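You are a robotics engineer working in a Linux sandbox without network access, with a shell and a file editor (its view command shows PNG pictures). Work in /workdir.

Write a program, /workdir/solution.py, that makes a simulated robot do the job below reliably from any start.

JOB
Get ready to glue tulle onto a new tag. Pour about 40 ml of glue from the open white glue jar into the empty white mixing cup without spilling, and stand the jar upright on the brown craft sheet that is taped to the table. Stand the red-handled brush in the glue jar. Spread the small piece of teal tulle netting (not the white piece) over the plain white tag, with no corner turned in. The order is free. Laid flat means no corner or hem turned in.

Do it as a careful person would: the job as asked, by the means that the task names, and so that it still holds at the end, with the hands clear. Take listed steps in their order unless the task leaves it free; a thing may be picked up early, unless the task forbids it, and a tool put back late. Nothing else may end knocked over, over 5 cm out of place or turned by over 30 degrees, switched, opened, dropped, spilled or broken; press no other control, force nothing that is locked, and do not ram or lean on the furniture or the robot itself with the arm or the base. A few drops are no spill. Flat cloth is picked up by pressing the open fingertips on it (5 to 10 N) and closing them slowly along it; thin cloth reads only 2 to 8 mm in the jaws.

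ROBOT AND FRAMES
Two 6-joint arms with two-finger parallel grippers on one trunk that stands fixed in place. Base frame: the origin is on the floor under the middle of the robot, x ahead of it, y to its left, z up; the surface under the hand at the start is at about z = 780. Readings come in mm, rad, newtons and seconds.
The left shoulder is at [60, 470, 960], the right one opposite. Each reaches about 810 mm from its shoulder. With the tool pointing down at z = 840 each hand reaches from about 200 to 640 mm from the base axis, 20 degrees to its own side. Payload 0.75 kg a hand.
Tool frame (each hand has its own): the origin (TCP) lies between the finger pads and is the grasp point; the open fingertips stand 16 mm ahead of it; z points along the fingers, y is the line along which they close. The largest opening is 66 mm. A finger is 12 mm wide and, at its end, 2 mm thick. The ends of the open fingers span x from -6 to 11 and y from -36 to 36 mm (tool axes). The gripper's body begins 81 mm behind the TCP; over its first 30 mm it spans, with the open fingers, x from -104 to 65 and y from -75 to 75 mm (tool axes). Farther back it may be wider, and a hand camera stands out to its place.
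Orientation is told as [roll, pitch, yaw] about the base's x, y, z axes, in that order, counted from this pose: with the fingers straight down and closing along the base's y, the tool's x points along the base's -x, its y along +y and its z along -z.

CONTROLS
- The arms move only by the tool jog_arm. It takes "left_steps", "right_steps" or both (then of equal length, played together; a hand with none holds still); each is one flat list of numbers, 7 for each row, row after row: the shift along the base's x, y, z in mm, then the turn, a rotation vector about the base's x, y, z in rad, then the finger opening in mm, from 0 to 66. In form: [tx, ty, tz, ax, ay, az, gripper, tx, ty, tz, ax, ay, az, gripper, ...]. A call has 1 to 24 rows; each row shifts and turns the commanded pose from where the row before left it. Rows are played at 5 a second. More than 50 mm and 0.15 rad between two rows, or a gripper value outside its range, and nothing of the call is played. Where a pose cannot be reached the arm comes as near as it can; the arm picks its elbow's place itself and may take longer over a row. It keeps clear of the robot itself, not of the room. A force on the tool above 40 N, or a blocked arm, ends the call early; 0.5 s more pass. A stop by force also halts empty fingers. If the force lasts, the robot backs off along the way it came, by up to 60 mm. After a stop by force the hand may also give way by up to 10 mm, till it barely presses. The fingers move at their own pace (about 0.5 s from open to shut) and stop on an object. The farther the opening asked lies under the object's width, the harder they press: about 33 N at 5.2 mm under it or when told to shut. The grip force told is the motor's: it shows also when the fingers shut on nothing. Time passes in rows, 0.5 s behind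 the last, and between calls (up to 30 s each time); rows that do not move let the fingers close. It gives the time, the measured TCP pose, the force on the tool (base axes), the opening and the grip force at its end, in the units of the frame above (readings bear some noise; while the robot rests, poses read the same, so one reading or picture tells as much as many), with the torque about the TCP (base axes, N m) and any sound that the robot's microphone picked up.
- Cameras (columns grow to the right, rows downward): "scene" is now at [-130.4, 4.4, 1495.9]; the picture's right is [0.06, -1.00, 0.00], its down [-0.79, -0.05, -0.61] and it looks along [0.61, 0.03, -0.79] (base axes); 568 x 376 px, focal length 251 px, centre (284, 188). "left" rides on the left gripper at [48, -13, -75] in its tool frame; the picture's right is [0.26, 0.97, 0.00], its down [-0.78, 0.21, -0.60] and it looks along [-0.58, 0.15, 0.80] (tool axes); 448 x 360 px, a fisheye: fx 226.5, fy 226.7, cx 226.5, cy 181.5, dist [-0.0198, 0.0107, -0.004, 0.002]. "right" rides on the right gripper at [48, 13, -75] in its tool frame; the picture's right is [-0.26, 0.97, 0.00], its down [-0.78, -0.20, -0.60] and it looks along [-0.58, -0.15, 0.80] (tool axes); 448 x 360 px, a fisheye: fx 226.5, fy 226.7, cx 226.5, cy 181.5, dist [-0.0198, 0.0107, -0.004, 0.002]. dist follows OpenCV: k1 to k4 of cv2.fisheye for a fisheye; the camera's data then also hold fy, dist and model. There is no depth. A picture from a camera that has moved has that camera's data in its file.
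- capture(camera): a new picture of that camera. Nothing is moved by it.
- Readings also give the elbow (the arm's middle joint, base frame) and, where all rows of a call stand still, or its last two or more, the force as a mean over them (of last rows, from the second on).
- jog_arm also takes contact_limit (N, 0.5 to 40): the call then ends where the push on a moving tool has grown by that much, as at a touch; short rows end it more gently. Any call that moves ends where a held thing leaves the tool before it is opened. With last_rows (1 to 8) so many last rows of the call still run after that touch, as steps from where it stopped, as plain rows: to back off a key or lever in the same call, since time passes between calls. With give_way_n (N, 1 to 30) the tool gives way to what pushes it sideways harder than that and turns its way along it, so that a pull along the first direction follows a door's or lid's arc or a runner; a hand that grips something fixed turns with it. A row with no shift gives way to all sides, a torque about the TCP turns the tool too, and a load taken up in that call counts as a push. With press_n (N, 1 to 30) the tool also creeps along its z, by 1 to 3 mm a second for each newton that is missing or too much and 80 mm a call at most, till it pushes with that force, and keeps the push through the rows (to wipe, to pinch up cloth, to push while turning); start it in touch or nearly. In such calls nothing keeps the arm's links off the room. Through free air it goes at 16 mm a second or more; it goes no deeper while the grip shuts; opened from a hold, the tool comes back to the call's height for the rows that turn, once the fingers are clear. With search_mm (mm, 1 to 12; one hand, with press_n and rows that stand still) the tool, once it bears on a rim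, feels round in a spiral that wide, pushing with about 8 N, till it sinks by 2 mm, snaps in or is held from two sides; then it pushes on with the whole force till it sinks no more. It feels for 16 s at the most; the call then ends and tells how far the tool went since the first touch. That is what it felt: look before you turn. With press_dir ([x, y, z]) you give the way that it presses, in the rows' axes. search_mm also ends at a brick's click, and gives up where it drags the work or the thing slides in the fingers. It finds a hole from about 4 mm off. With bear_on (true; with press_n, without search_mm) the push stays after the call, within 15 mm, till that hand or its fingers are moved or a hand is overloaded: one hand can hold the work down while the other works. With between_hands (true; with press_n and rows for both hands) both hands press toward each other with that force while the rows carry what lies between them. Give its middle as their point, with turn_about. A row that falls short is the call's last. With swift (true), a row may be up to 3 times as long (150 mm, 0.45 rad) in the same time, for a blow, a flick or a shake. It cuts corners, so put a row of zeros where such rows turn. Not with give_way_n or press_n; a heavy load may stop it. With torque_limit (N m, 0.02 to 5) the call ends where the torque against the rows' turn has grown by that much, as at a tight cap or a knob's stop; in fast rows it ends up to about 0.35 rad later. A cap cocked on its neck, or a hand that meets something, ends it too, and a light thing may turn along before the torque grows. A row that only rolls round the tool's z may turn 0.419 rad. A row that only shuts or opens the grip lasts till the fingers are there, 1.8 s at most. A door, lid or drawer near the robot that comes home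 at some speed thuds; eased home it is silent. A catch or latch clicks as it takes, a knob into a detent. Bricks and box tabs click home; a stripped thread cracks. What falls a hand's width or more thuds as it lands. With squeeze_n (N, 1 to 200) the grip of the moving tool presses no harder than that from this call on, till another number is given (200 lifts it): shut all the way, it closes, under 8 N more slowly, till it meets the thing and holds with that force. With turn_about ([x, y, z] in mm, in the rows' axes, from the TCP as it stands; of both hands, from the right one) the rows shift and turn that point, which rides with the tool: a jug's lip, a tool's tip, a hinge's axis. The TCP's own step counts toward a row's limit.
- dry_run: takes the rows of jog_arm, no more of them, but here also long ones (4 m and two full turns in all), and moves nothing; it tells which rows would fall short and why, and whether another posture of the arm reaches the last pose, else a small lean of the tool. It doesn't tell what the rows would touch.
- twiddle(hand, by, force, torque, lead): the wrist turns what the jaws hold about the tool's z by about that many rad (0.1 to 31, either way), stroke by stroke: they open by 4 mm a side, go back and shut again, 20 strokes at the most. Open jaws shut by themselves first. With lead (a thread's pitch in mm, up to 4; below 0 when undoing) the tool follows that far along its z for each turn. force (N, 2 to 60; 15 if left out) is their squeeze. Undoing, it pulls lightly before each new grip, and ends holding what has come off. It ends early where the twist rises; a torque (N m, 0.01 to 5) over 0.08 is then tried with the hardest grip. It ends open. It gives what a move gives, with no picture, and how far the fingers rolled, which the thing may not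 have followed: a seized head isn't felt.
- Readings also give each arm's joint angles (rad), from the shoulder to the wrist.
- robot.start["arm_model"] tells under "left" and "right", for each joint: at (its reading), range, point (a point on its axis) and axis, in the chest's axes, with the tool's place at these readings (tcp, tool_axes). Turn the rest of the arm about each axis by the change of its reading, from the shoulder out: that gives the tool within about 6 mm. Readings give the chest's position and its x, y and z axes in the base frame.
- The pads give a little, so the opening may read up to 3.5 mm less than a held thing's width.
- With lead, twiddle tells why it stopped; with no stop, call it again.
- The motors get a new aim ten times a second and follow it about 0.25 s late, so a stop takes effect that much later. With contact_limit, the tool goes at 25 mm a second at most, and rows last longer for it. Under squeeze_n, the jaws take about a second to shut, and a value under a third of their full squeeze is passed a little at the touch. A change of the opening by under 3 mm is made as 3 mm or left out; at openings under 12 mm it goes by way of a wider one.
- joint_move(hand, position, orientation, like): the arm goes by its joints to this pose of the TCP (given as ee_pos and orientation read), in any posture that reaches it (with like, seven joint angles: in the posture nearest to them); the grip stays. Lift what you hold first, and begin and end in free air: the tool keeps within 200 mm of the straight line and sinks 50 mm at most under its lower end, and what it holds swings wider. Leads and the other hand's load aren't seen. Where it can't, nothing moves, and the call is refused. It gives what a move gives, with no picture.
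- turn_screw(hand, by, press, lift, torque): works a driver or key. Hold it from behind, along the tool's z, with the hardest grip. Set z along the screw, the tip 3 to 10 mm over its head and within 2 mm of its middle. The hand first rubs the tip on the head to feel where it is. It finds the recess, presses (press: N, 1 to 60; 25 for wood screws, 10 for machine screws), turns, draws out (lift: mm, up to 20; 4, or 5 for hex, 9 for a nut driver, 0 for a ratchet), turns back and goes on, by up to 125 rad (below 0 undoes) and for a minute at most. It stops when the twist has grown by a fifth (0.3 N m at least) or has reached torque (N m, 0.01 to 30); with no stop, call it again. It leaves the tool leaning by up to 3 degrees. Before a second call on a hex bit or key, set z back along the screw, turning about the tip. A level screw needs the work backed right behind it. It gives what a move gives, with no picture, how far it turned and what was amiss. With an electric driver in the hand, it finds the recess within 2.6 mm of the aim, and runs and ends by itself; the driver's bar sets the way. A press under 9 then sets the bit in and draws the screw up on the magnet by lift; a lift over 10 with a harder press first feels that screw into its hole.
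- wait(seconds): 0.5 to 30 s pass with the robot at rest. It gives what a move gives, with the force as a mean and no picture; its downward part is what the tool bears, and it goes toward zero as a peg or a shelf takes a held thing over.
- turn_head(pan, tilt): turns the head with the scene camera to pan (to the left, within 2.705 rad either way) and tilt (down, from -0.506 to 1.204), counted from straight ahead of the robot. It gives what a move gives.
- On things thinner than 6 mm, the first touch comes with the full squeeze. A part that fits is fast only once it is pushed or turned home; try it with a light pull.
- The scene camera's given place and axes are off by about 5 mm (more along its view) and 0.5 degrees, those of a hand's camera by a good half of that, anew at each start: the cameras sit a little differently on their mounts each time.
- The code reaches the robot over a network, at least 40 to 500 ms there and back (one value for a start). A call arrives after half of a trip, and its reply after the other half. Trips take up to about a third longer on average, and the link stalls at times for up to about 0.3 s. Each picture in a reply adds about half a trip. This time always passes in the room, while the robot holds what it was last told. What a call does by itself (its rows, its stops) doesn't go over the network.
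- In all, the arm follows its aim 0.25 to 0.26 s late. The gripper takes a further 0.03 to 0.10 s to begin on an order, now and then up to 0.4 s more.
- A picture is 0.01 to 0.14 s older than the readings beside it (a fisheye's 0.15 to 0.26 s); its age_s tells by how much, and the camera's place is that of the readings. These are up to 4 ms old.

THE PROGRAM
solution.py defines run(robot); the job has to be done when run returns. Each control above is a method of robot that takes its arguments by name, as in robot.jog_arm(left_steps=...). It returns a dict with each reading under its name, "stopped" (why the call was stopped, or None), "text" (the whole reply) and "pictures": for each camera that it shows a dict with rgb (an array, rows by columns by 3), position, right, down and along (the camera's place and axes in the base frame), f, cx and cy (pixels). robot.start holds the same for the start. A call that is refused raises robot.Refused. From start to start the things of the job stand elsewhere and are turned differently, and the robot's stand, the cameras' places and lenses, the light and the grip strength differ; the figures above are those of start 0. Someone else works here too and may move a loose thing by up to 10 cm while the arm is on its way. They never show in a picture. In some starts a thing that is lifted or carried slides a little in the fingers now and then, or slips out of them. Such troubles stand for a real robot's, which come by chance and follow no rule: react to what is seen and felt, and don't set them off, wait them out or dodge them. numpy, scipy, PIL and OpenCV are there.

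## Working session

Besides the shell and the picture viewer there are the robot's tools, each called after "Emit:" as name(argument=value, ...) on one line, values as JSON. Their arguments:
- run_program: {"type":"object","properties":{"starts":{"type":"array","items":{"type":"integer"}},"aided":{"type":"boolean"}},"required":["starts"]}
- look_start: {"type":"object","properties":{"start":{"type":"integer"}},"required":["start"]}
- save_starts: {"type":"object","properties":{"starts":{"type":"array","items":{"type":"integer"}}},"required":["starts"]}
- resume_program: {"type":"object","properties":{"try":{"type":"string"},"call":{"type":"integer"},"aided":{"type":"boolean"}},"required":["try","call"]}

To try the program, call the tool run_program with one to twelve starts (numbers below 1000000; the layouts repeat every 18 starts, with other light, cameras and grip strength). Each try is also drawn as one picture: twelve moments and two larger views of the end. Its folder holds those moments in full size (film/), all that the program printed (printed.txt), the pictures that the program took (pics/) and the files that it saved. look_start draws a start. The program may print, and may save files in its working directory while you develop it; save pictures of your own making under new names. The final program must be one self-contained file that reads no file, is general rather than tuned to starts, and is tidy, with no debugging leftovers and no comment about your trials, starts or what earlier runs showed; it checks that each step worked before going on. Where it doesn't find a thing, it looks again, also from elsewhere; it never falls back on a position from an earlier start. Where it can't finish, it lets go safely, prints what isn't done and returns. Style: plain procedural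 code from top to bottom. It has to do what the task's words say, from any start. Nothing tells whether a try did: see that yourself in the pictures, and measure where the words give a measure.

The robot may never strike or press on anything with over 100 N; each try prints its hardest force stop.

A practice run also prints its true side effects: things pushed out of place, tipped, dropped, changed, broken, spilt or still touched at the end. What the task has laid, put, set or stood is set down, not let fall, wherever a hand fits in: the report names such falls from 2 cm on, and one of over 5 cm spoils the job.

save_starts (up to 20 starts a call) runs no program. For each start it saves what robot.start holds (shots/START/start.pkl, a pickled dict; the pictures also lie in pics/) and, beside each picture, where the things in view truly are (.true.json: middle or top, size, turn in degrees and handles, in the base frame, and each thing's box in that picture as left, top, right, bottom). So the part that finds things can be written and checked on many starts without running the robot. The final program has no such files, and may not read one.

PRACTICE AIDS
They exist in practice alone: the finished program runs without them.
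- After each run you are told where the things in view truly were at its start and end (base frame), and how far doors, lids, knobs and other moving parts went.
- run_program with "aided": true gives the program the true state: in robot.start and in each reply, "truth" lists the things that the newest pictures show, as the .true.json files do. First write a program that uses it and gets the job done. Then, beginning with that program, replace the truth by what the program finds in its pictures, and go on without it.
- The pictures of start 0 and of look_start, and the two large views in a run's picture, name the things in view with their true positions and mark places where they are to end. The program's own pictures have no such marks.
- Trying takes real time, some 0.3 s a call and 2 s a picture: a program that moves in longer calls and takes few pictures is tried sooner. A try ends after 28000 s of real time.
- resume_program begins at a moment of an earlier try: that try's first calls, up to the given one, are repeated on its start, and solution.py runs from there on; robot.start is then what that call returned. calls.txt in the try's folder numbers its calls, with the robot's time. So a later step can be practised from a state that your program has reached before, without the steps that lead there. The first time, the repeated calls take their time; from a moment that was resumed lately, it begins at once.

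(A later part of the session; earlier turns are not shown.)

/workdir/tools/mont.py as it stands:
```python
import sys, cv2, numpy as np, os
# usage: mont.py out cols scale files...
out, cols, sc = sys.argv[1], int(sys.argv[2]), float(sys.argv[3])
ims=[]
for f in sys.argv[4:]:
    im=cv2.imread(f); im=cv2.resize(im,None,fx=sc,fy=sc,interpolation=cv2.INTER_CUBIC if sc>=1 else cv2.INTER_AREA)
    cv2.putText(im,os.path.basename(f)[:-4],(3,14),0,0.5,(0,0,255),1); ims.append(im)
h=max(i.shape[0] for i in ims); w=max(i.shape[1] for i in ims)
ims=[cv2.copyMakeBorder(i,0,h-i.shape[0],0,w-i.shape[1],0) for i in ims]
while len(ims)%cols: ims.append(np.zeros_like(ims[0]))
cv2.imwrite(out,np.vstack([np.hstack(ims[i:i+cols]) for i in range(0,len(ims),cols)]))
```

View /workdir/runs/036_start2024/film.png

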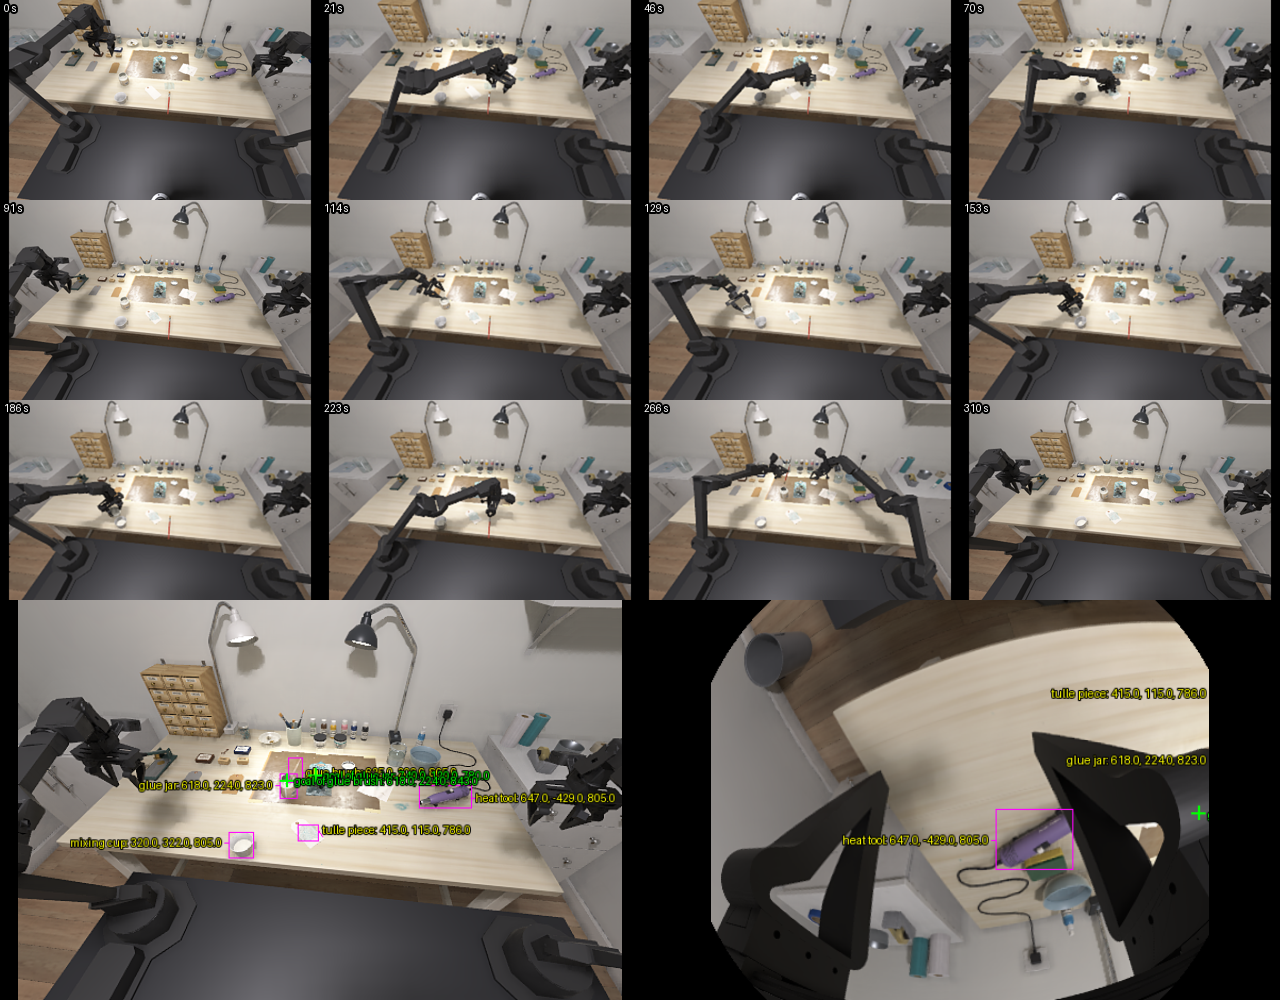

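View /workdir/view/a.png

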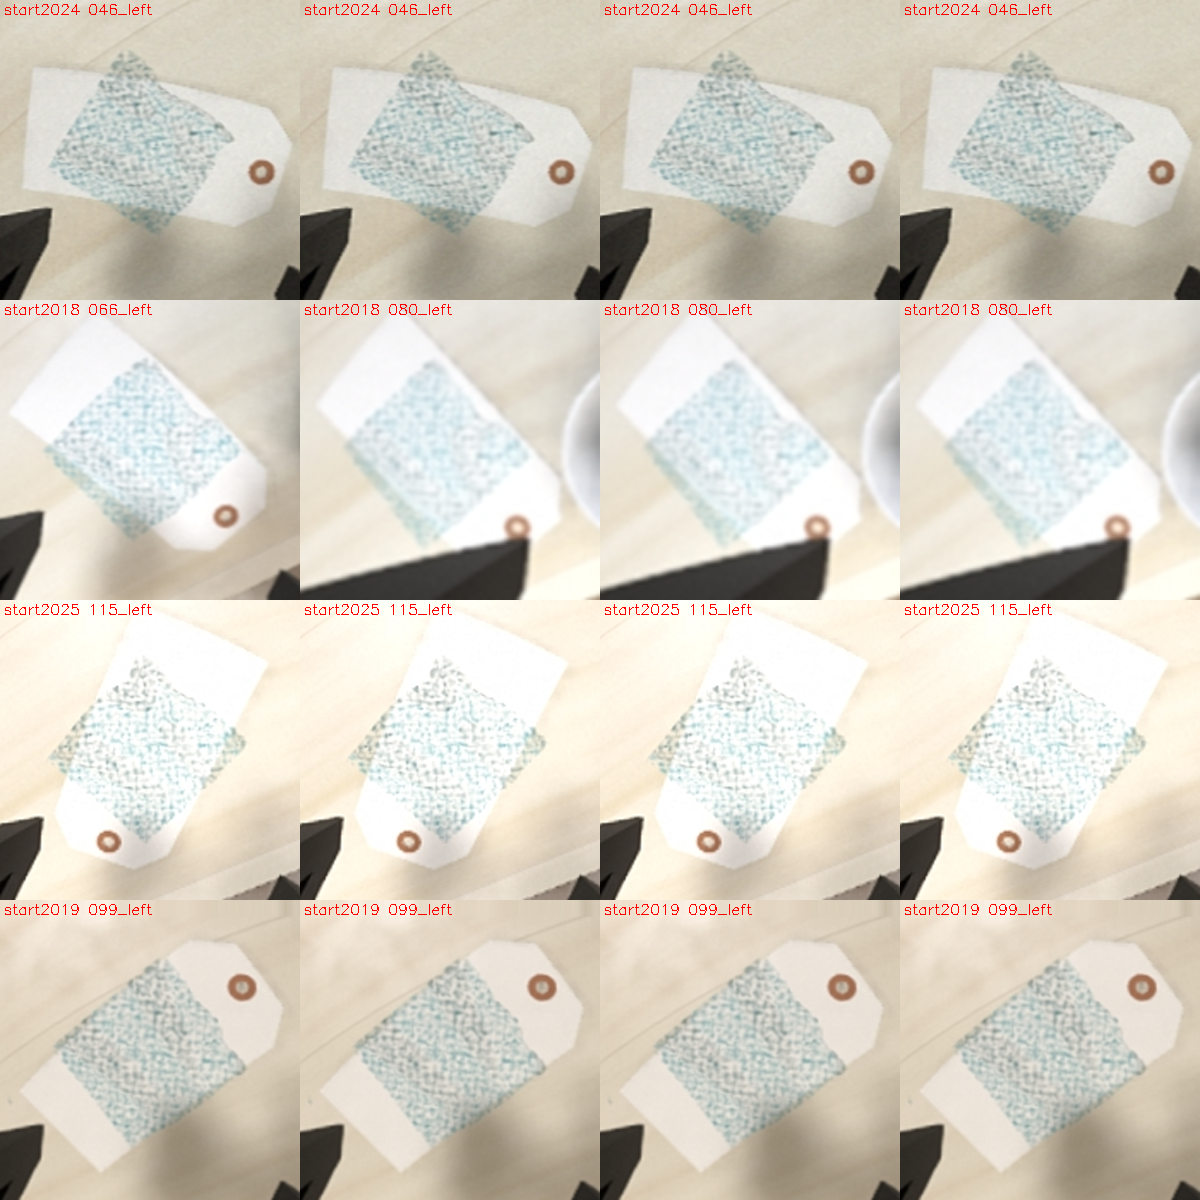

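```bash
cd /workdir; for s in 2024 2025 2020; do echo == $s; grep -v capture runs/036_start$s/calls.txt | awk '{printf "%s:%s ", $1,$2}' | cut -c1-1500; echo; done; ls runs/036_start2024/pics/*.png | xargs -n1 basename | tr '\n' ' '
```

```text
== 2024
1:2.0 2:4.3 4:7.4 6:11.2 8:14.2 10:17.9 12:20.8 14:29.7 16:33.4 18:39.0 20:41.8 21:43.0 23:46.4 24:49.4 26:54.7 27:56.6 28:59.5 29:62.5 30:64.0 31:65.5 32:66.7 33:69.5 34:72.2 35:77.3 37:79.5 38:82.1 39:87.8 40:89.0 41:90.6 43:96.7 45:99.2 47:103.6 49:107.1 51:113.7 53:116.7 55:119.2 57:122.2 58:127.4 59:129.0 61:132.6 63:136.0 65:140.6 66:143.6 70:150.1 71:153.4 75:160.3 76:164.0 80:171.3 81:175.2 85:182.4 86:186.4 90:192.3 91:198.0 92:200.3 94:203.5 95:206.4 96:208.0 97:210.1 98:212.6 100:219.1 101:223.3 103:229.1 105:231.4 107:233.2 108:236.1 109:239.1 110:242.3 111:244.7 112:250.5 113:254.2 114:257.4 115:258.9 116:260.0 117:265.9 118:267.0 120:270.3 122:272.3 123:273.6 124:274.8 125:276.2 127:279.6 129:284.4 130:285.6 131:287.8 132:290.3 133:292.6 134:295.6 135:297.7 137:304.2 138:305.8 139:310.2 

== 2025
1:1.8 2:4.4 6:7.1 10:10.4 12:12.7 16:16.1 18:18.3 20:26.8 24:30.3 26:33.6 27:38.8 29:40.1 31:42.0 32:42.8 33:45.2 34:47.9 35:50.2 36:52.4 37:57.9 38:59.5 39:62.0 42:67.4 46:69.9 47:70.7 48:71.7 52:74.8 53:77.5 57:81.3 58:82.8 59:85.0 60:88.7 64:92.0 67:97.4 71:99.9 72:100.7 73:101.6 74:102.4 75:103.3 79:106.5 80:109.2 84:118.1 85:119.7 86:122.4 87:125.0 88:126.7 89:127.5 90:128.3 91:130.2 92:132.6 93:136.7 97:138.7 98:141.0 99:146.4 100:147.7 102:153.2 106:155.4 108:158.9 110:161.7 114:168.0 118:170.6 122:173.0 123:173.9 125:176.1 126:178.1 127:179.9 128:182.2 129:187.6 130:188.9 134:193.0 138:196.2 142:202.5 146:205.1 147:205.9 151:208.1 152:209.0 153:210.0 154:210.9 155:211.7 159:214.5 160:219.2 161:220.4 164:223.4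 166:226.2 168:230.0 169:232.6 176:238.1 177:241.1 184:247.0 185:250.5 192:256.6 193:260.3 199:266.5 200:270.5 206:276.7 207:280.8 213:287.2 214:291.5 221:296.3 222:301.8 223:304.8 225:306.6 226:309.2 227:310.5 228:312.1 229:314.4 233:320.6 234:324.2 238:330.3 240:331.6 242:332.6 243:335.2 244:337.9 245:341.1 246:343.2 247:348.6 248:352.1 249:354.9 250:356.0 251:361.4 252:362.3 254:364.8 256:365.9 257:366.7 258:367.7 260:370.2 262:374.0 263:374.9 264:376.5 265:378.7 266:380.8 267:383.5 268:385.2 270:391.0 271:392.2 272:396.5 

== 2020
1:1.8 2:3.7 4:5.8 8:8.7 12:10.9 16:13.7 19:15.9 21:24.4 25:27.6 29:30.9 30:36.0 34:37.3 36:38.7 37:39.6 38:41.9 39:44.5 40:47.1 41:49.2 42:54.6 43:56.1 44:58.5 46:63.4 49:65.3 50:66.0 51:66.8 52:67.6 53:68.3 55:71.2 56:73.7 58:76.8 59:78.6 60:79.3 61:81.5 62:84.0 64:87.1 65:88.6 66:89.4 67:90.2 68:91.0 69:91.8 70:93.5 71:96.1 73:99.2 74:100.7 75:101.5 76:102.3 77:104.7 78:107.2 80:110.3 81:112.5 82:114.7 83:120.0 84:121.6 86:124.5 88:129.5 92:131.5 93:132.3 94:133.1 95:133.8 99:136.4 100:139.0 104:147.4 105:149.0 106:151.5 107:154.3 108:156.0 109:157.4 110:158.2 111:158.9 112:160.9 113:163.2 114:166.6 117:168.0 118:170.2 119:175.3 120:176.4 122:181.7 124:185.2 126:187.8 129:193.5 132:195.8 133:196.6 135:198.2 137:200.3 138:205.1 139:206.2 141:208.8 143:211.3 146:214.9 147:217.5 153:222.1 154:225.0 161:230.1 162:233.5 167:238.3 168:241.7 174:245.6 175:251.2 176:253.2 178:255.2 179:257.7 180:258.9 181:261.3 182:263.4 186:268.4 189:273.6 191:275.1 192:276.0 193:276.8 195:277.6 196:278.4 197:280.8 198:283.3 199:286.3 200:288.2 201:293.6 202:297.2 203:299.9 204:301.0 205:301.7 206:302.5 207:307.9 208:308.6 210:311.0 212:311.9 213:312.8 215:315.1 217:319.1 218:319.8 219:321.6 220:323.8 221:325.7 222:328.3 223:329.8 225:335.3 226:336.5 227:340.9 

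000_left.png 000_right.png 000_scene.png 003_left.png 006_left.png 008_left.png 011_left.png 013_left.png 016_left.png 019_left.png 021_left.png 024_left.png 027_left.png 031_left.png 046_left.png 053_scene.png 056_left.png 058_left.png 061_left.png 063_left.png 066_left.png 068_left.png 070_left.png 076_left.png 078_left.png 081_left.png 085_left.png 086_left.png 087_left.png 091_left.png 092_left.png 093_left.png 097_left.png 098_left.png 099_left.png 103_left.png 104_left.png 105_left.png 109_left.png 110_left.png 111_left.png 116_left.png 123_left.png 127_left.png 129_left.png 131_left.png 147_right.png 149_right.png 154_right.png 156_right.png 166_right.png 
```

```bash
cd /workdir; R=runs/036_start2024/pics; python3 tools/mont.py view/a.png 3 1.0 $R/019_left.png $R/021_left.png $R/024_left.png $R/027_left.png $R/031_left.png $R/046_left.png; cat tools/cupcourse.py; python3 tools/cupcourse.py runs/036_start2025 348 353 2>&1 | tail -40
```

```text
import sys, json, glob, numpy as np, cv2
from PIL import Image
exec(open('/workdir/final_v1.py').read())
run_dir, cx, cy = sys.argv[1], float(sys.argv[2]), float(sys.argv[3])
STATE.update(mount={}, seen={})
class R:
    def __init__(s, p): s.p = p
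    def capture(s, camera): return dict(pictures={camera: s.p})
for f in sorted(glob.glob(run_dir + '/pics/*_left.png')):
    d = json.load(open(f[:-4] + '.json')); d['rgb'] = np.array(Image.open(f).convert('RGB'))
    if 'position' not in d: print(d.keys()); break
    pic = look(R(d), 'left', 1)
    g = np.array([cx, cy, TABLE + CUP_HEIGHT])
    px = project(pic, g)
    if not (30 < px[0] < 420 and 20 < px[1] < 340): continue
    rim, clear = fit_rim(pic, g, 20)
    if clear > 0.3: print(f[-12:-4], np.round(rim, 1), round(float(clear), 2), 'cam', np.round(pic['position']))
194_left [347.7 354.2 834.1] 0.73 cam [352. 319. 993.]
197_left [347.7 354.4 834.7] 0.69 cam [348. 322. 990.]
198_left [347.7 354.5 834.5] 0.72 cam [348. 322. 990.]
199_left [347.6 354.4 834.2] 0.71 cam [348. 322. 990.]
200_left [347.6 354.4 834.3] 0.71 cam [348. 322. 990.]
201_left [347.7 354.4 834.6] 0.71 cam [348. 322. 990.]
202_left [347.7 354.4 834.8] 0.69 cam [348. 322. 990.]
206_left [347.6 354.8 834. ] 0.71 cam [348. 322. 988.]
207_left [347.6 354.8 834. ] 0.73 cam [348. 322. 988.]
208_left [347.6 354.8 834. ] 0.72 cam [348. 322. 988.]
209_left [347.6 354.7 833.9] 0.71 cam [348. 322. 988.]
210_left [347.7 354.8 833.9] 0.72 cam [348. 322. 988.]
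211_left [347.7 354.8 833.9] 0.72 cam [348. 322. 988.]
214_left [347.6 354.8 834.1] 0.71 cam [348. 320. 989.]
215_left [347.6 354.7 834.4] 0.69 cam [348. 320. 989.]
216_left [347.7 354.6 834.2] 0.71 cam [348. 320. 989.]
217_left [347.6 354.5 833.8] 0.7 cam [348. 320. 989.]
218_left [347.8 354.7 834.4] 0.69 cam [349. 320. 989.]
219_left [347.6 354.7 834.1] 0.71 cam [349. 320. 989.]
223_left [347.7 354.5 833.7] 0.7 cam [348. 320. 988.]
224_left [347.6 354.5 833.9] 0.69 cam [348. 320. 988.]
225_left [347.8 354.6 833.9] 0.7 cam [348. 320. 988.]
226_left [347.6 354.5 833.8] 0.7 cam [348. 320. 989.]
227_left [347.6 354.5 833.8] 0.7 cam [348. 320. 989.]
231_left [346.8 352.7 834.1] 0.69 cam [348. 318. 988.]
232_left [346.8 352.7 834.3] 0.68 cam [348. 318. 988.]
233_left [346.7 352.7 834. ] 0.7 cam [348. 318. 988.]
234_left [346.6 352.6 834.1] 0.68 cam [348. 318. 989.]
235_left [346.7 352.9 834.3] 0.69 cam [348. 318. 989.]
238_left [346.3 352.1 834. ] 0.7 cam [348. 318. 988.]
239_left [346.3 352.3 834.1] 0.71 cam [348. 318. 988.]
240_left [346.3 352.2 834.2] 0.7 cam [348. 318. 988.]
241_left [346.3 352.2 834.1] 0.71 cam [348. 318. 988.]
242_left [346.2 352.1 833.3] 0.72 cam [348. 318. 988.]
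246_left [346.3 352.2 834.4] 0.69 cam [347. 319. 988.]
247_left [346.3 352.2 834.3] 0.71 cam [347. 319. 988.]
248_left [346.3 352.2 834.3] 0.72 cam [348. 319. 988.]
249_left [346.3 352.1 834.1] 0.72 cam [348. 319. 988.]
250_left [346.4 352.2 834.3] 0.72 cam [348. 319. 988.]
251_left [346.3 352.  834.2] 0.66 cam [348. 319. 988.]
```

View /workdir/view/a.png

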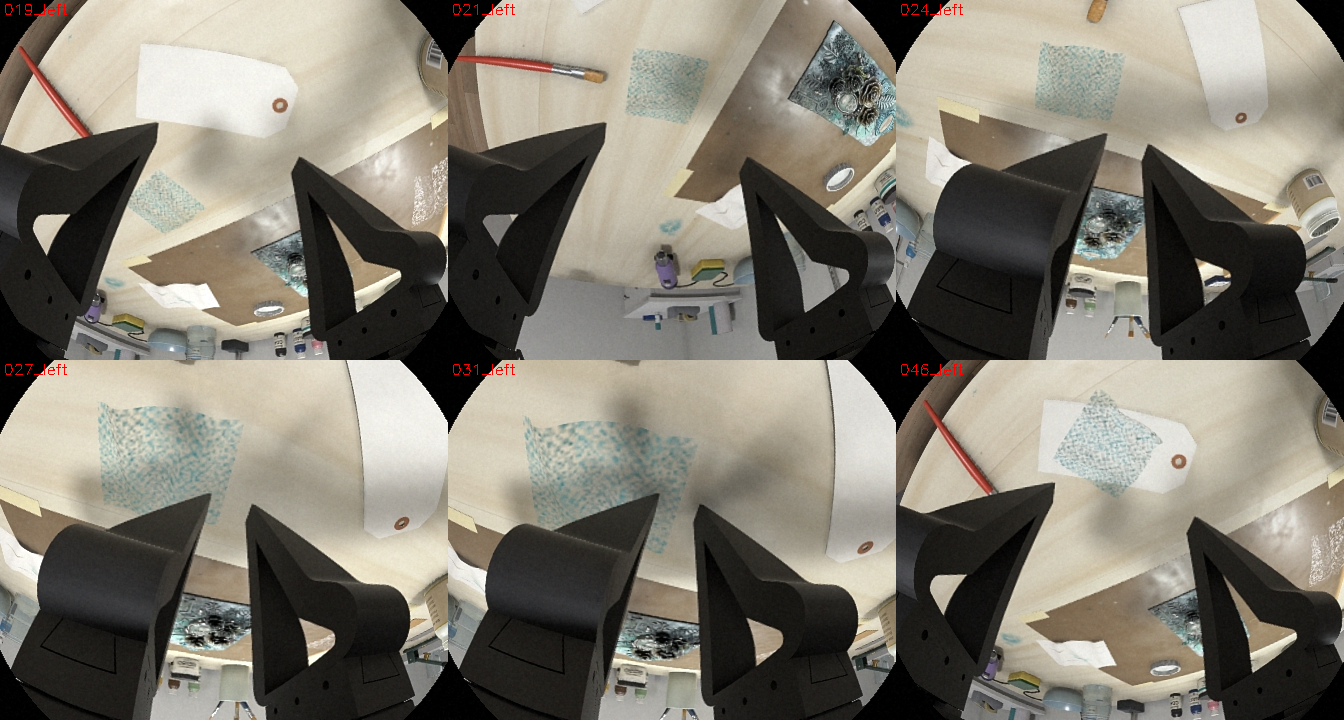

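Emit:
run_program(starts=[2028,2029,2030,2031,2032,2033,407711,518826,629934,731045,842159,953263])

```text
start 2028: the program ran to its end; ended at 282 s after 193 calls; force stops 0; side effects: none; picture: runs/037_start2028/film.png
truly, at the start (base frame, mm): glue jar middle [388.0, 258.0, 822.0], turned 92.0 degrees; mixing cup middle [357.0, 429.0, 805.0], turned 167.0 degrees; craft sheet top [690.0, -30.0, 780.0], turned -90.0 degrees; glue brush middle [288.0, -155.0, 785.0], turned -90.0 degrees; tulle piece middle [440.0, -151.0, 783.0], its own corners [[400.0, -120.0, 780.0], [411.0, -192.0, 781.0], [480.0, -184.0, 781.0], [468.0, -109.0, 782.0]], 99% lying open; white chipboard tag top [353.0, 127.0, 781.0], turned -144.0 degrees; white chipboard tag middle [353.0, 127.0, 781.0], turned -144.0 degrees
truly, at the end (base frame, mm): glue jar middle [595.0, 63.0, 823.0], turned 62.0 degrees; mixing cup middle [357.0, 429.0, 805.0], turned 167.0 degrees; craft sheet top [690.0, -30.0, 780.0], turned -90.0 degrees; glue brush middle [594.0, 44.0, 865.0], turned 11.0 degrees; tulle piece middle [355.0, 125.0, 784.0], its own corners [[309.0, 147.0, 783.0], [334.0, 80.0, 783.0], [400.0, 101.0, 784.0], [373.0, 173.0, 785.0]], 100% lying open; white chipboard tag top [353.0, 127.0, 781.0], turned -144.0 degrees; heat tool middle [597.0, -579.0, 805.0], turned -65.0 degrees; grey chipboard tag middle [600.0, 530.0, 781.0], turned -88.0 degrees
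truly, parts that move: embosser lever turns from -28 (shut) to 0 (open) degrees: -28 at the start, -28 to -28 on the way, -28 at the end
The cup holds about 40 ml of glue.

start 2029: the program ran to its end; ended at 408 s after 243 calls; force stops 4, the hardest at 40 N; side effects: none; picture: runs/037_start2029/film.png
truly, at the start (base frame, mm): glue jar middle [421.0, 244.0, 822.0], turned -7.0 degrees; mixing cup middle [284.0, 288.0, 805.0], turned 35.0 degrees; craft sheet top [690.0, 70.0, 780.0], turned -90.0 degrees; glue brush middle [288.0, -55.0, 785.0], turned -90.0 degrees; tulle piece middle [440.0, -51.0, 783.0], its own corners [[400.0, -20.0, 780.0], [411.0, -92.0, 781.0], [480.0, -84.0, 781.0], [468.0, -9.0, 782.0]], 99% lying open; white chipboard tag top [343.0, 151.0, 781.0], turned 95.0 degrees; heat tool switch middle [602.0, -490.0, 834.0], slid to 0.0 (shut 0.0, open 10.0); heat tool middle [597.0, -479.0, 805.0], turned -65.0 degrees; white chipboard tag middle [343.0, 151.0, 781.0], turned 95.0 degrees; sponge middle [715.0, -480.0, 796.0]; paper towel middle [639.0, -199.0, 782.0], its own corners [[611.0, -116.0, 782.0], [561.0, -238.0, 781.0], [668.0, -282.0, 780.0], [718.0, -160.0, 781.0]], 100% lying open
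truly, at the end (base frame, mm): glue jar middle [581.0, 160.0, 823.0], turned 20.0 degrees; mixing cup middle [284.0, 288.0, 805.0], turned 35.0 degrees; craft sheet top [690.0, 70.0, 780.0], turned -90.0 degrees; glue brush middle [588.0, 143.0, 865.0], turned 27.0 degrees; tulle piece middle [340.0, 150.0, 785.0], its own corners [[295.0, 173.0, 787.0], [320.0, 104.0, 781.0], [386.0, 127.0, 782.0], [355.0, 195.0, 795.0]], 98% lying open; white chipboard tag top [343.0, 151.0, 781.0], turned 95.0 degrees; heat tool middle [597.0, -479.0, 805.0], turned -65.0 degrees; grey chipboard tag middle [600.0, 630.0, 781.0], turned -88.0 degrees
truly, parts that move: heat tool switch slides from 0 (shut) to 10 (open) mm: 0 at the start, 0 to 0 on the way, 0 at the end
The cup holds about 41 ml of glue.

start 2030: the program ran to its end; ended at 391 s after 219 calls; force stops 0; side effects: none; picture: runs/037_start2030/film.png
truly, at the start (base frame, mm): glue jar middle [463.0, 307.0, 822.0], turned -150.0 degrees; mixing cup middle [425.0, 441.0, 805.0], turned 167.0 degrees; craft sheet top [690.0, 70.0, 780.0], turned -90.0 degrees; glue brush middle [288.0, -55.0, 785.0], turned -90.0 degrees; tulle piece middle [440.0, -51.0, 783.0], its own corners [[400.0, -20.0, 780.0], [411.0, -92.0, 781.0], [480.0, -84.0, 781.0], [468.0, -9.0, 782.0]], 99% lying open; white chipboard tag top [330.0, 206.0, 781.0], turned 110.0 degrees; heat tool switch middle [602.0, -490.0, 834.0], slid to 0.0 (shut 0.0, open 10.0); heat tool middle [597.0, -479.0, 805.0], turned -65.0 degrees; white chipboard tag middle [330.0, 206.0, 781.0], turned 110.0 degrees; sponge middle [715.0, -480.0, 796.0]; brown chipboard tag middle [600.0, 430.0, 781.0], turned -87.0 degrees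; paper towel middle [639.0, -199.0, 782.0], its own corners [[611.0, -116.0, 782.0], [561.0, -238.0, 781.0], [668.0, -282.0, 780.0], [718.0, -160.0, 781.0]], 100% lying open
truly, at the end (base frame, mm): glue jar middle [602.0, 167.0, 823.0], turned -175.0 degrees; mixing cup middle [425.0, 441.0, 805.0], turned 167.0 degrees; craft sheet top [690.0, 70.0, 780.0], turned -90.0 degrees; glue brush middle [610.0, 150.0, 865.0], turned 18.0 degrees; tulle piece middle [329.0, 201.0, 784.0], its own corners [[283.0, 224.0, 783.0], [308.0, 155.0, 781.0], [374.0, 176.0, 782.0], [347.0, 249.0, 784.0]], 100% lying open; white chipboard tag top [330.0, 206.0, 781.0], turned 110.0 degrees; heat tool middle [597.0, -479.0, 805.0], turned -65.0 degrees; grey chipboard tag middle [600.0, 630.0, 781.0], turned -88.0 degrees; brown chipboard tag middle [600.0, 430.0, 781.0], turned -87.0 degrees
truly, parts that move: heat tool switch slides from 0 (shut) to 10 (open) mm: 0 at the start, 0 to 0 on the way, 0 at the end
The cup holds about 49 ml of glue.

start 2031: the program ran to its end; ended at 247 s after 129 calls; force stops 0; side effects: none; picture: runs/037_start2031/film.png
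truly, at the start (base frame, mm): glue jar middle [443.0, 182.0, 822.0], turned -88.0 degrees; mixing cup middle [287.0, 153.0, 805.0], turned 162.0 degrees; craft sheet top [690.0, 70.0, 780.0], turned -90.0 degrees; glue brush middle [288.0, -55.0, 785.0], turned -90.0 degrees; tulle piece middle [440.0, -51.0, 783.0], its own corners [[400.0, -20.0, 780.0], [411.0, -92.0, 781.0], [480.0, -84.0, 781.0], [468.0, -9.0, 782.0]], 99% lying open; white chipboard tag top [450.0, 74.0, 782.0], turned 105.0 degrees; white chipboard tag middle [450.0, 74.0, 781.0], turned 105.0 degrees
truly, at the end (base frame, mm): glue jar middle [582.0, 177.0, 823.0], turned -60.0 degrees; mixing cup middle [287.0, 153.0, 805.0], turned 162.0 degrees; craft sheet top [690.0, 70.0, 780.0], turned -90.0 degrees; glue brush middle [590.0, 161.0, 865.0], turned 21.0 degrees; tulle piece middle [455.0, 69.0, 785.0], its own corners [[406.0, 74.0, 782.0], [451.0, 20.0, 781.0], [506.0, 63.0, 783.0], [453.0, 119.0, 786.0]], 98% lying open; white chipboard tag top [450.0, 74.0, 782.0], turned 105.0 degrees; heat tool middle [597.0, -479.0, 805.0], turned -65.0 degrees; grey chipboard tag middle [600.0, 630.0, 781.0], turned -88.0 degrees; brown chipboard tag middle [600.0, 430.0, 781.0], turned -87.0 degrees
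truly, parts that move: heat tool switch slides from 0 (shut) to 10 (open) mm: 0 at the start, 0 to 0 on the way, 0 at the end
The cup holds about 38 ml of glue.

start 2032: the program ran to its end; ended at 458 s after 238 calls; force stops 0; side effects: none; picture: runs/037_start2032/film.png
truly, at the start (base frame, mm): glue jar middle [463.0, 259.0, 822.0], turned 131.0 degrees; mixing cup middle [352.0, 231.0, 805.0], turned -17.0 degrees; craft sheet top [690.0, 120.0, 780.0], turned -90.0 degrees; glue brush middle [288.0, -5.0, 785.0], turned -90.0 degrees; tulle piece middle [440.0, -1.0, 783.0], its own corners [[400.0, 30.0, 780.0], [411.0, -42.0, 781.0], [480.0, -34.0, 781.0], [468.0, 41.0, 782.0]], 99% lying open; white chipboard tag top [342.0, 116.0, 781.0], turned -80.0 degrees; heat tool switch middle [602.0, -440.0, 834.0], slid to 0.0 (shut 0.0, open 10.0); heat tool middle [597.0, -429.0, 805.0], turned -65.0 degrees; sponge middle [715.0, -430.0, 796.0]; white chipboard tag middle [342.0, 116.0, 781.0], turned -80.0 degrees; brown chipboard tag middle [600.0, 480.0, 781.0], turned -87.0 degrees
truly, at the end (base frame, mm): glue jar middle [609.0, 245.0, 823.0], turned 112.0 degrees; mixing cup middle [352.0, 231.0, 805.0], turned -17.0 degrees; craft sheet top [690.0, 120.0, 780.0], turned -90.0 degrees; glue brush middle [626.0, 237.0, 866.0], turned 38.0 degrees; tulle piece middle [341.0, 120.0, 786.0], its own corners [[294.0, 138.0, 787.0], [326.0, 72.0, 781.0], [389.0, 101.0, 782.0], [346.0, 152.0, 801.0]], 94% lying open; white chipboard tag top [342.0, 116.0, 781.0], turned -80.0 degrees; heat tool middle [597.0, -429.0, 805.0], turned -65.0 degrees; brown chipboard tag middle [600.0, 480.0, 781.0], turned -87.0 degrees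; grey chipboard tag middle [600.0, 680.0, 781.0], turned -88.0 degrees
truly, parts that move: heat tool switch slides from 0 (shut) to 10 (open) mm: 0 at the start, 0 to 0 on the way, 0 at the end
The cup holds about 41 ml of glue.

start 2033: the program ran to its end; ended at 276 s after 154 calls; force stops 0; side effects: none; picture: runs/037_start2033/film.png
truly, at the start (base frame, mm): glue jar middle [511.0, 201.0, 822.0], turned -153.0 degrees; mixing cup middle [330.0, 199.0, 805.0], turned 33.0 degrees; craft sheet top [740.0, 70.0, 780.0], turned -90.0 degrees; glue brush middle [338.0, -55.0, 785.0], turned -90.0 degrees; tulle piece middle [490.0, -51.0, 783.0], its own corners [[450.0, -20.0, 780.0], [461.0, -92.0, 781.0], [530.0, -84.0, 781.0], [518.0, -9.0, 782.0]], 99% lying open; white chipboard tag top [488.0, 69.0, 781.0], turned -179.0 degrees; white chipboard tag middle [488.0, 69.0, 781.0], turned -179.0 degrees
truly, at the end (base frame, mm): glue jar middle [630.0, 193.0, 823.0], turned -127.0 degrees; mixing cup middle [330.0, 199.0, 805.0], turned 33.0 degrees; craft sheet top [740.0, 70.0, 780.0], turned -90.0 degrees; glue brush middle [641.0, 178.0, 865.0], turned 28.0 degrees; tulle piece middle [490.0, 67.0, 785.0], its own corners [[451.0, 98.0, 782.0], [461.0, 26.0, 782.0], [530.0, 36.0, 782.0], [514.0, 105.0, 797.0]], 95% lying open; white chipboard tag top [488.0, 69.0, 781.0], turned -179.0 degrees; heat tool middle [647.0, -479.0, 805.0], turned -65.0 degrees
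truly, parts that move: heat tool switch slides from 0 (shut) to 10 (open) mm: 0 at the start, 0 to 0 on the way, 0 at the end
The cup holds about 37 ml of glue.

start 407711: the program ran to its end; ended at 321 s after 156 calls; force stops 0; side effects: none; picture: runs/037_start407711/film.png
truly, at the start (base frame, mm): glue jar middle [423.0, 470.0, 822.0], turned 128.0 degrees; mixing cup middle [271.0, 485.0, 805.0], turned -111.0 degrees; craft sheet top [690.0, -30.0, 780.0], turned -90.0 degrees; glue brush middle [288.0, -155.0, 785.0], turned -90.0 degrees; tulle piece middle [440.0, -151.0, 783.0], its own corners [[400.0, -120.0, 780.0], [411.0, -192.0, 781.0], [480.0, -184.0, 781.0], [468.0, -109.0, 782.0]], 99% lying open; white chipboard tag top [352.0, 313.0, 781.0], turned 139.0 degrees; heat tool switch middle [602.0, -590.0, 834.0], slid to 0.0 (shut 0.0, open 10.0); heat tool middle [597.0, -579.0, 805.0], turned -65.0 degrees; white chipboard tag middle [352.0, 313.0, 781.0], turned 139.0 degrees; paper towel middle [639.0, -299.0, 782.0], its own corners [[611.0, -216.0, 782.0], [561.0, -338.0, 781.0], [668.0, -382.0, 780.0], [718.0, -260.0, 781.0]], 100% lying open; sponge middle [715.0, -580.0, 796.0]
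truly, at the end (base frame, mm): glue jar middle [574.0, 73.0, 823.0], turned 69.0 degrees; mixing cup middle [271.0, 485.0, 805.0], turned -111.0 degrees; craft sheet top [690.0, -30.0, 780.0], turned -90.0 degrees; glue brush middle [576.0, 54.0, 865.0], turned 13.0 degrees; tulle piece middle [353.0, 309.0, 784.0], its own corners [[303.0, 319.0, 783.0], [344.0, 260.0, 782.0], [403.0, 297.0, 783.0], [359.0, 360.0, 784.0]], 100% lying open; white chipboard tag top [352.0, 313.0, 781.0], turned 139.0 degrees; white chipboard tag middle [352.0, 313.0, 781.0], turned 139.0 degrees; heat tool middle [597.0, -579.0, 805.0], turned -65.0 degrees; grey chipboard tag middle [600.0, 530.0, 781.0], turned -88.0 degrees
truly, parts that move: heat tool switch slides from 0 (shut) to 10 (open) mm: 0 at the start, 0 to 0 on the way, 0 at the end; embosser lever turns from -28 (shut) to 0 (open) degrees: -28 at the start, -28 to -28 on the way, -28 at the end
The cup holds about 45 ml of glue.

start 518826: the program ran to its end; ended at 297 s after 169 calls; force stops 0; side effects: none; picture: runs/037_start518826/film.png
truly, at the start (base frame, mm): glue jar middle [388.0, 258.0, 822.0], turned 92.0 degrees; mixing cup middle [357.0, 429.0, 805.0], turned 167.0 degrees; craft sheet top [690.0, -30.0, 780.0], turned -90.0 degrees; glue brush middle [288.0, -155.0, 785.0], turned -90.0 degrees; tulle piece middle [440.0, -151.0, 783.0], its own corners [[400.0, -120.0, 780.0], [411.0, -192.0, 781.0], [480.0, -184.0, 781.0], [468.0, -109.0, 782.0]], 99% lying open; white chipboard tag top [353.0, 127.0, 781.0], turned -144.0 degrees; white chipboard tag middle [353.0, 127.0, 781.0], turned -144.0 degrees; brown chipboard tag middle [600.0, 330.0, 781.0],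 turned -87.0 degrees; tulle piece middle [638.0, 191.0, 783.0], its own corners [[575.0, 236.0, 781.0], [578.0, 138.0, 781.0], [700.0, 138.0, 781.0], [697.0, 245.0, 782.0]], 92% lying open; grey chipboard tag middle [600.0, 530.0, 781.0], turned -88.0 degrees
truly, at the end (base frame, mm): glue jar middle [569.0, 69.0, 823.0], turned 71.0 degrees; mixing cup middle [357.0, 429.0, 805.0], turned 167.0 degrees; craft sheet top [690.0, -30.0, 780.0], turned -90.0 degrees; glue brush middle [572.0, 50.0, 866.0], turned -5.0 degrees; tulle piece middle [355.0, 122.0, 784.0], its own corners [[308.0, 143.0, 782.0], [336.0, 76.0, 782.0], [401.0, 99.0, 783.0], [372.0, 170.0, 785.0]], 99% lying open; white chipboard tag top [353.0, 127.0, 781.0], turned -144.0 degrees; heat tool middle [597.0, -579.0, 805.0], turned -65.0 degrees; grey chipboard tag middle [600.0, 530.0, 781.0], turned -88.0 degrees
truly, parts that move: embosser lever turns from -28 (shut) to 0 (open) degrees: -28 at the start, -28 to -28 on the way, -28 at the end
The cup holds about 40 ml of glue.

start 629934: the program ran to its end; ended at 313 s after 167 calls; force stops 0; side effects: none; picture: runs/037_start629934/film.png
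truly, at the start (base frame, mm): glue jar middle [405.0, 181.0, 822.0], turned -79.0 degrees; mixing cup middle [359.0, 297.0, 805.0], turned 107.0 degrees; craft sheet top [690.0, 70.0, 780.0], turned -90.0 degrees; glue brush middle [288.0, -55.0, 785.0], turned -90.0 degrees; tulle piece middle [440.0, -51.0, 783.0], its own corners [[400.0, -20.0, 780.0], [411.0, -92.0, 781.0], [480.0, -84.0, 781.0], [468.0, -9.0, 782.0]], 99% lying open; white chipboard tag top [377.0, 74.0, 781.0], turned -86.0 degrees; white chipboard tag middle [377.0, 74.0, 781.0], turned -86.0 degrees
truly, at the end (base frame, mm): glue jar middle [579.0, 175.0, 823.0], turned -89.0 degrees; mixing cup middle [359.0, 297.0, 805.0], turned 107.0 degrees; craft sheet top [690.0, 70.0, 780.0], turned -90.0 degrees; glue brush middle [588.0, 157.0, 866.0], turned 21.0 degrees; tulle piece middle [378.0, 69.0, 784.0], its own corners [[332.0, 90.0, 782.0], [357.0, 24.0, 781.0], [424.0, 44.0, 783.0], [396.0, 116.0, 786.0]], 99% lying open; white chipboard tag top [377.0, 74.0, 781.0], turned -86.0 degrees; heat tool middle [597.0, -479.0, 805.0], turned -65.0 degrees; grey chipboard tag middle [600.0, 630.0, 781.0], turned -88.0 degrees; brown chipboard tag middle [600.0, 430.0, 781.0], turned -87.0 degrees
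The cup holds about 41 ml of glue.

start 731045: the program ran to its end; ended at 301 s after 167 calls; force stops 0; side effects: none; picture: runs/037_start731045/film.png
truly, at the start (base frame, mm): glue jar middle [423.0, 470.0, 822.0], turned 128.0 degrees; mixing cup middle [271.0, 485.0, 805.0], turned -111.0 degrees; craft sheet top [690.0, -30.0, 780.0], turned -90.0 degrees; glue brush middle [288.0, -155.0, 785.0], turned -90.0 degrees; tulle piece middle [440.0, -151.0, 783.0], its own corners [[400.0, -120.0, 780.0], [411.0, -192.0, 781.0], [480.0, -184.0, 781.0], [468.0, -109.0, 782.0]], 99% lying open; white chipboard tag top [352.0, 313.0, 781.0], turned 139.0 degrees; heat tool middle [597.0, -579.0, 805.0], turned -65.0 degrees; white chipboard tag middle [352.0, 313.0, 781.0], turned 139.0 degrees; paper towel middle [639.0, -299.0, 782.0], its own corners [[611.0, -216.0, 782.0], [561.0, -338.0, 781.0], [668.0, -382.0, 780.0], [718.0, -260.0, 781.0]], 100% lying open; sponge middle [715.0, -580.0, 796.0]
truly, at the end (base frame, mm): glue jar middle [582.0, 73.0, 823.0], turned 72.0 degrees; mixing cup middle [271.0, 485.0, 805.0], turned -111.0 degrees; craft sheet top [690.0, -30.0, 780.0], turned -90.0 degrees; glue brush middle [585.0, 54.0, 866.0], turned 2.0 degrees; tulle piece middle [353.0, 309.0, 784.0], its own corners [[336.0, 356.0, 782.0], [306.0, 292.0, 782.0], [368.0, 259.0, 783.0], [400.0, 329.0, 786.0]], 100% lying open; white chipboard tag top [352.0, 313.0, 781.0], turned 139.0 degrees; white chipboard tag middle [352.0, 313.0, 781.0], turned 139.0 degrees; heat tool middle [597.0, -579.0, 805.0], turned -65.0 degrees; grey chipboard tag middle [600.0, 530.0, 781.0], turned -88.0 degrees
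truly, parts that move: embosser lever turns from -28 (shut) to 0 (open) degrees: -28 at the start, -28 to -28 on the way, -28 at the end
The cup holds about 43 ml of glue.

start 842159: the program ran to its end; ended at 313 s after 178 calls; force stops 0; side effects: none; picture: runs/037_start842159/film.png
truly, at the start (base frame, mm): glue jar middle [423.0, 470.0, 822.0], turned 128.0 degrees; mixing cup middle [271.0, 485.0, 805.0], turned -111.0 degrees; craft sheet top [690.0, -30.0, 780.0], turned -90.0 degrees; glue brush middle [288.0, -155.0, 785.0], turned -90.0 degrees; tulle piece middle [440.0, -151.0, 783.0], its own corners [[400.0, -120.0, 780.0], [411.0, -192.0, 781.0], [480.0, -184.0, 781.0], [468.0, -109.0, 782.0]], 99% lying open; white chipboard tag top [352.0, 313.0, 781.0], turned 139.0 degrees; heat tool middle [597.0, -579.0, 805.0], turned -65.0 degrees; white chipboard tag middle [352.0, 313.0, 781.0], turned 139.0 degrees; paper towel middle [639.0, -299.0, 782.0], its own corners [[611.0, -216.0, 782.0], [561.0, -338.0, 781.0], [668.0, -382.0, 780.0], [718.0, -260.0, 781.0]], 100% lying open; sponge middle [715.0, -580.0, 796.0]; grey chipboard tag middle [600.0, 530.0, 781.0], turned -88.0 degrees; brown chipboard tag middle [600.0, 330.0, 781.0], turned -87.0 degrees
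truly, at the end (base frame, mm): glue jar middle [572.0, 75.0, 823.0], turned 73.0 degrees; mixing cup middle [271.0, 485.0, 805.0], turned -111.0 degrees; craft sheet top [690.0, -30.0, 780.0], turned -90.0 degrees; glue brush middle [575.0, 56.0, 866.0], turned -1.0 degrees; tulle piece middle [352.0, 304.0, 784.0], its own corners [[336.0, 352.0, 784.0], [305.0, 287.0, 783.0], [367.0, 254.0, 782.0], [399.0, 325.0, 785.0]], 100% lying open; white chipboard tag top [352.0, 313.0, 781.0], turned 139.0 degrees; white chipboard tag middle [352.0, 313.0, 781.0], turned 139.0 degrees; heat tool middle [597.0, -579.0, 805.0], turned -65.0 degrees; grey chipboard tag middle [600.0, 530.0, 781.0], turned -88.0 degrees
truly, parts that move: embosser lever turns from -28 (shut) to 0 (open) degrees: -28 at the start, -28 to -28 on the way, -28 at the end
The cup holds about 37 ml of glue.

start 953263: the program ran to its end; ended at 285 s after 161 calls; force stops 0; side effects: none; picture: runs/037_start953263/film.png
truly, at the start (base frame, mm): glue jar middle [459.0, 446.0, 822.0], turned -43.0 degrees; mixing cup middle [308.0, 271.0, 805.0], turned -146.0 degrees; craft sheet top [690.0, 70.0, 780.0], turned -90.0 degrees; glue brush middle [288.0, -55.0, 785.0], turned -90.0 degrees; tulle piece middle [440.0, -51.0, 783.0], its own corners [[400.0, -20.0, 780.0], [411.0, -92.0, 781.0], [480.0, -84.0, 781.0], [468.0, -9.0, 782.0]], 99% lying open; white chipboard tag top [448.0, 129.0, 781.0], turned -145.0 degrees; white chipboard tag middle [448.0, 129.0, 781.0], turned -145.0 degrees; brown chipboard tag middle [600.0, 430.0, 781.0], turned -87.0 degrees; tulle piece middle [638.0, 291.0, 783.0], its own corners [[575.0, 336.0, 781.0], [578.0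, 238.0, 781.0], [700.0, 238.0, 781.0], [697.0, 345.0, 782.0]], 92% lying open; grey chipboard tag middle [600.0, 630.0, 781.0], turned -88.0 degrees
truly, at the end (base frame, mm): glue jar middle [589.0, 189.0, 823.0], turned -50.0 degrees; mixing cup middle [308.0, 271.0, 805.0], turned -146.0 degrees; craft sheet top [690.0, 70.0, 780.0], turned -90.0 degrees; glue brush middle [598.0, 172.0, 865.0], turned 25.0 degrees; tulle piece middle [446.0, 126.0, 784.0], its own corners [[399.0, 146.0, 785.0], [427.0, 79.0, 782.0], [492.0, 103.0, 783.0], [462.0, 173.0, 787.0]], 100% lying open; white chipboard tag top [448.0, 129.0, 781.0], turned -145.0 degrees; heat tool middle [597.0, -479.0, 805.0], turned -65.0 degrees; grey chipboard tag middle [600.0, 630.0, 781.0], turned -88.0 degrees; brown chipboard tag middle [600.0, 430.0, 781.0], turned -87.0 degrees
truly, parts that move: embosser lever turns from -28 (shut) to 0 (open) degrees: -28 at the start, -28 to -28 on the way, -28 at the end; heat tool switch slides from 0 (shut) to 10 (open) mm: 0 at the start, 0 to 0 on the way, 0 at the end
The cup holds about 42 ml of glue.
```

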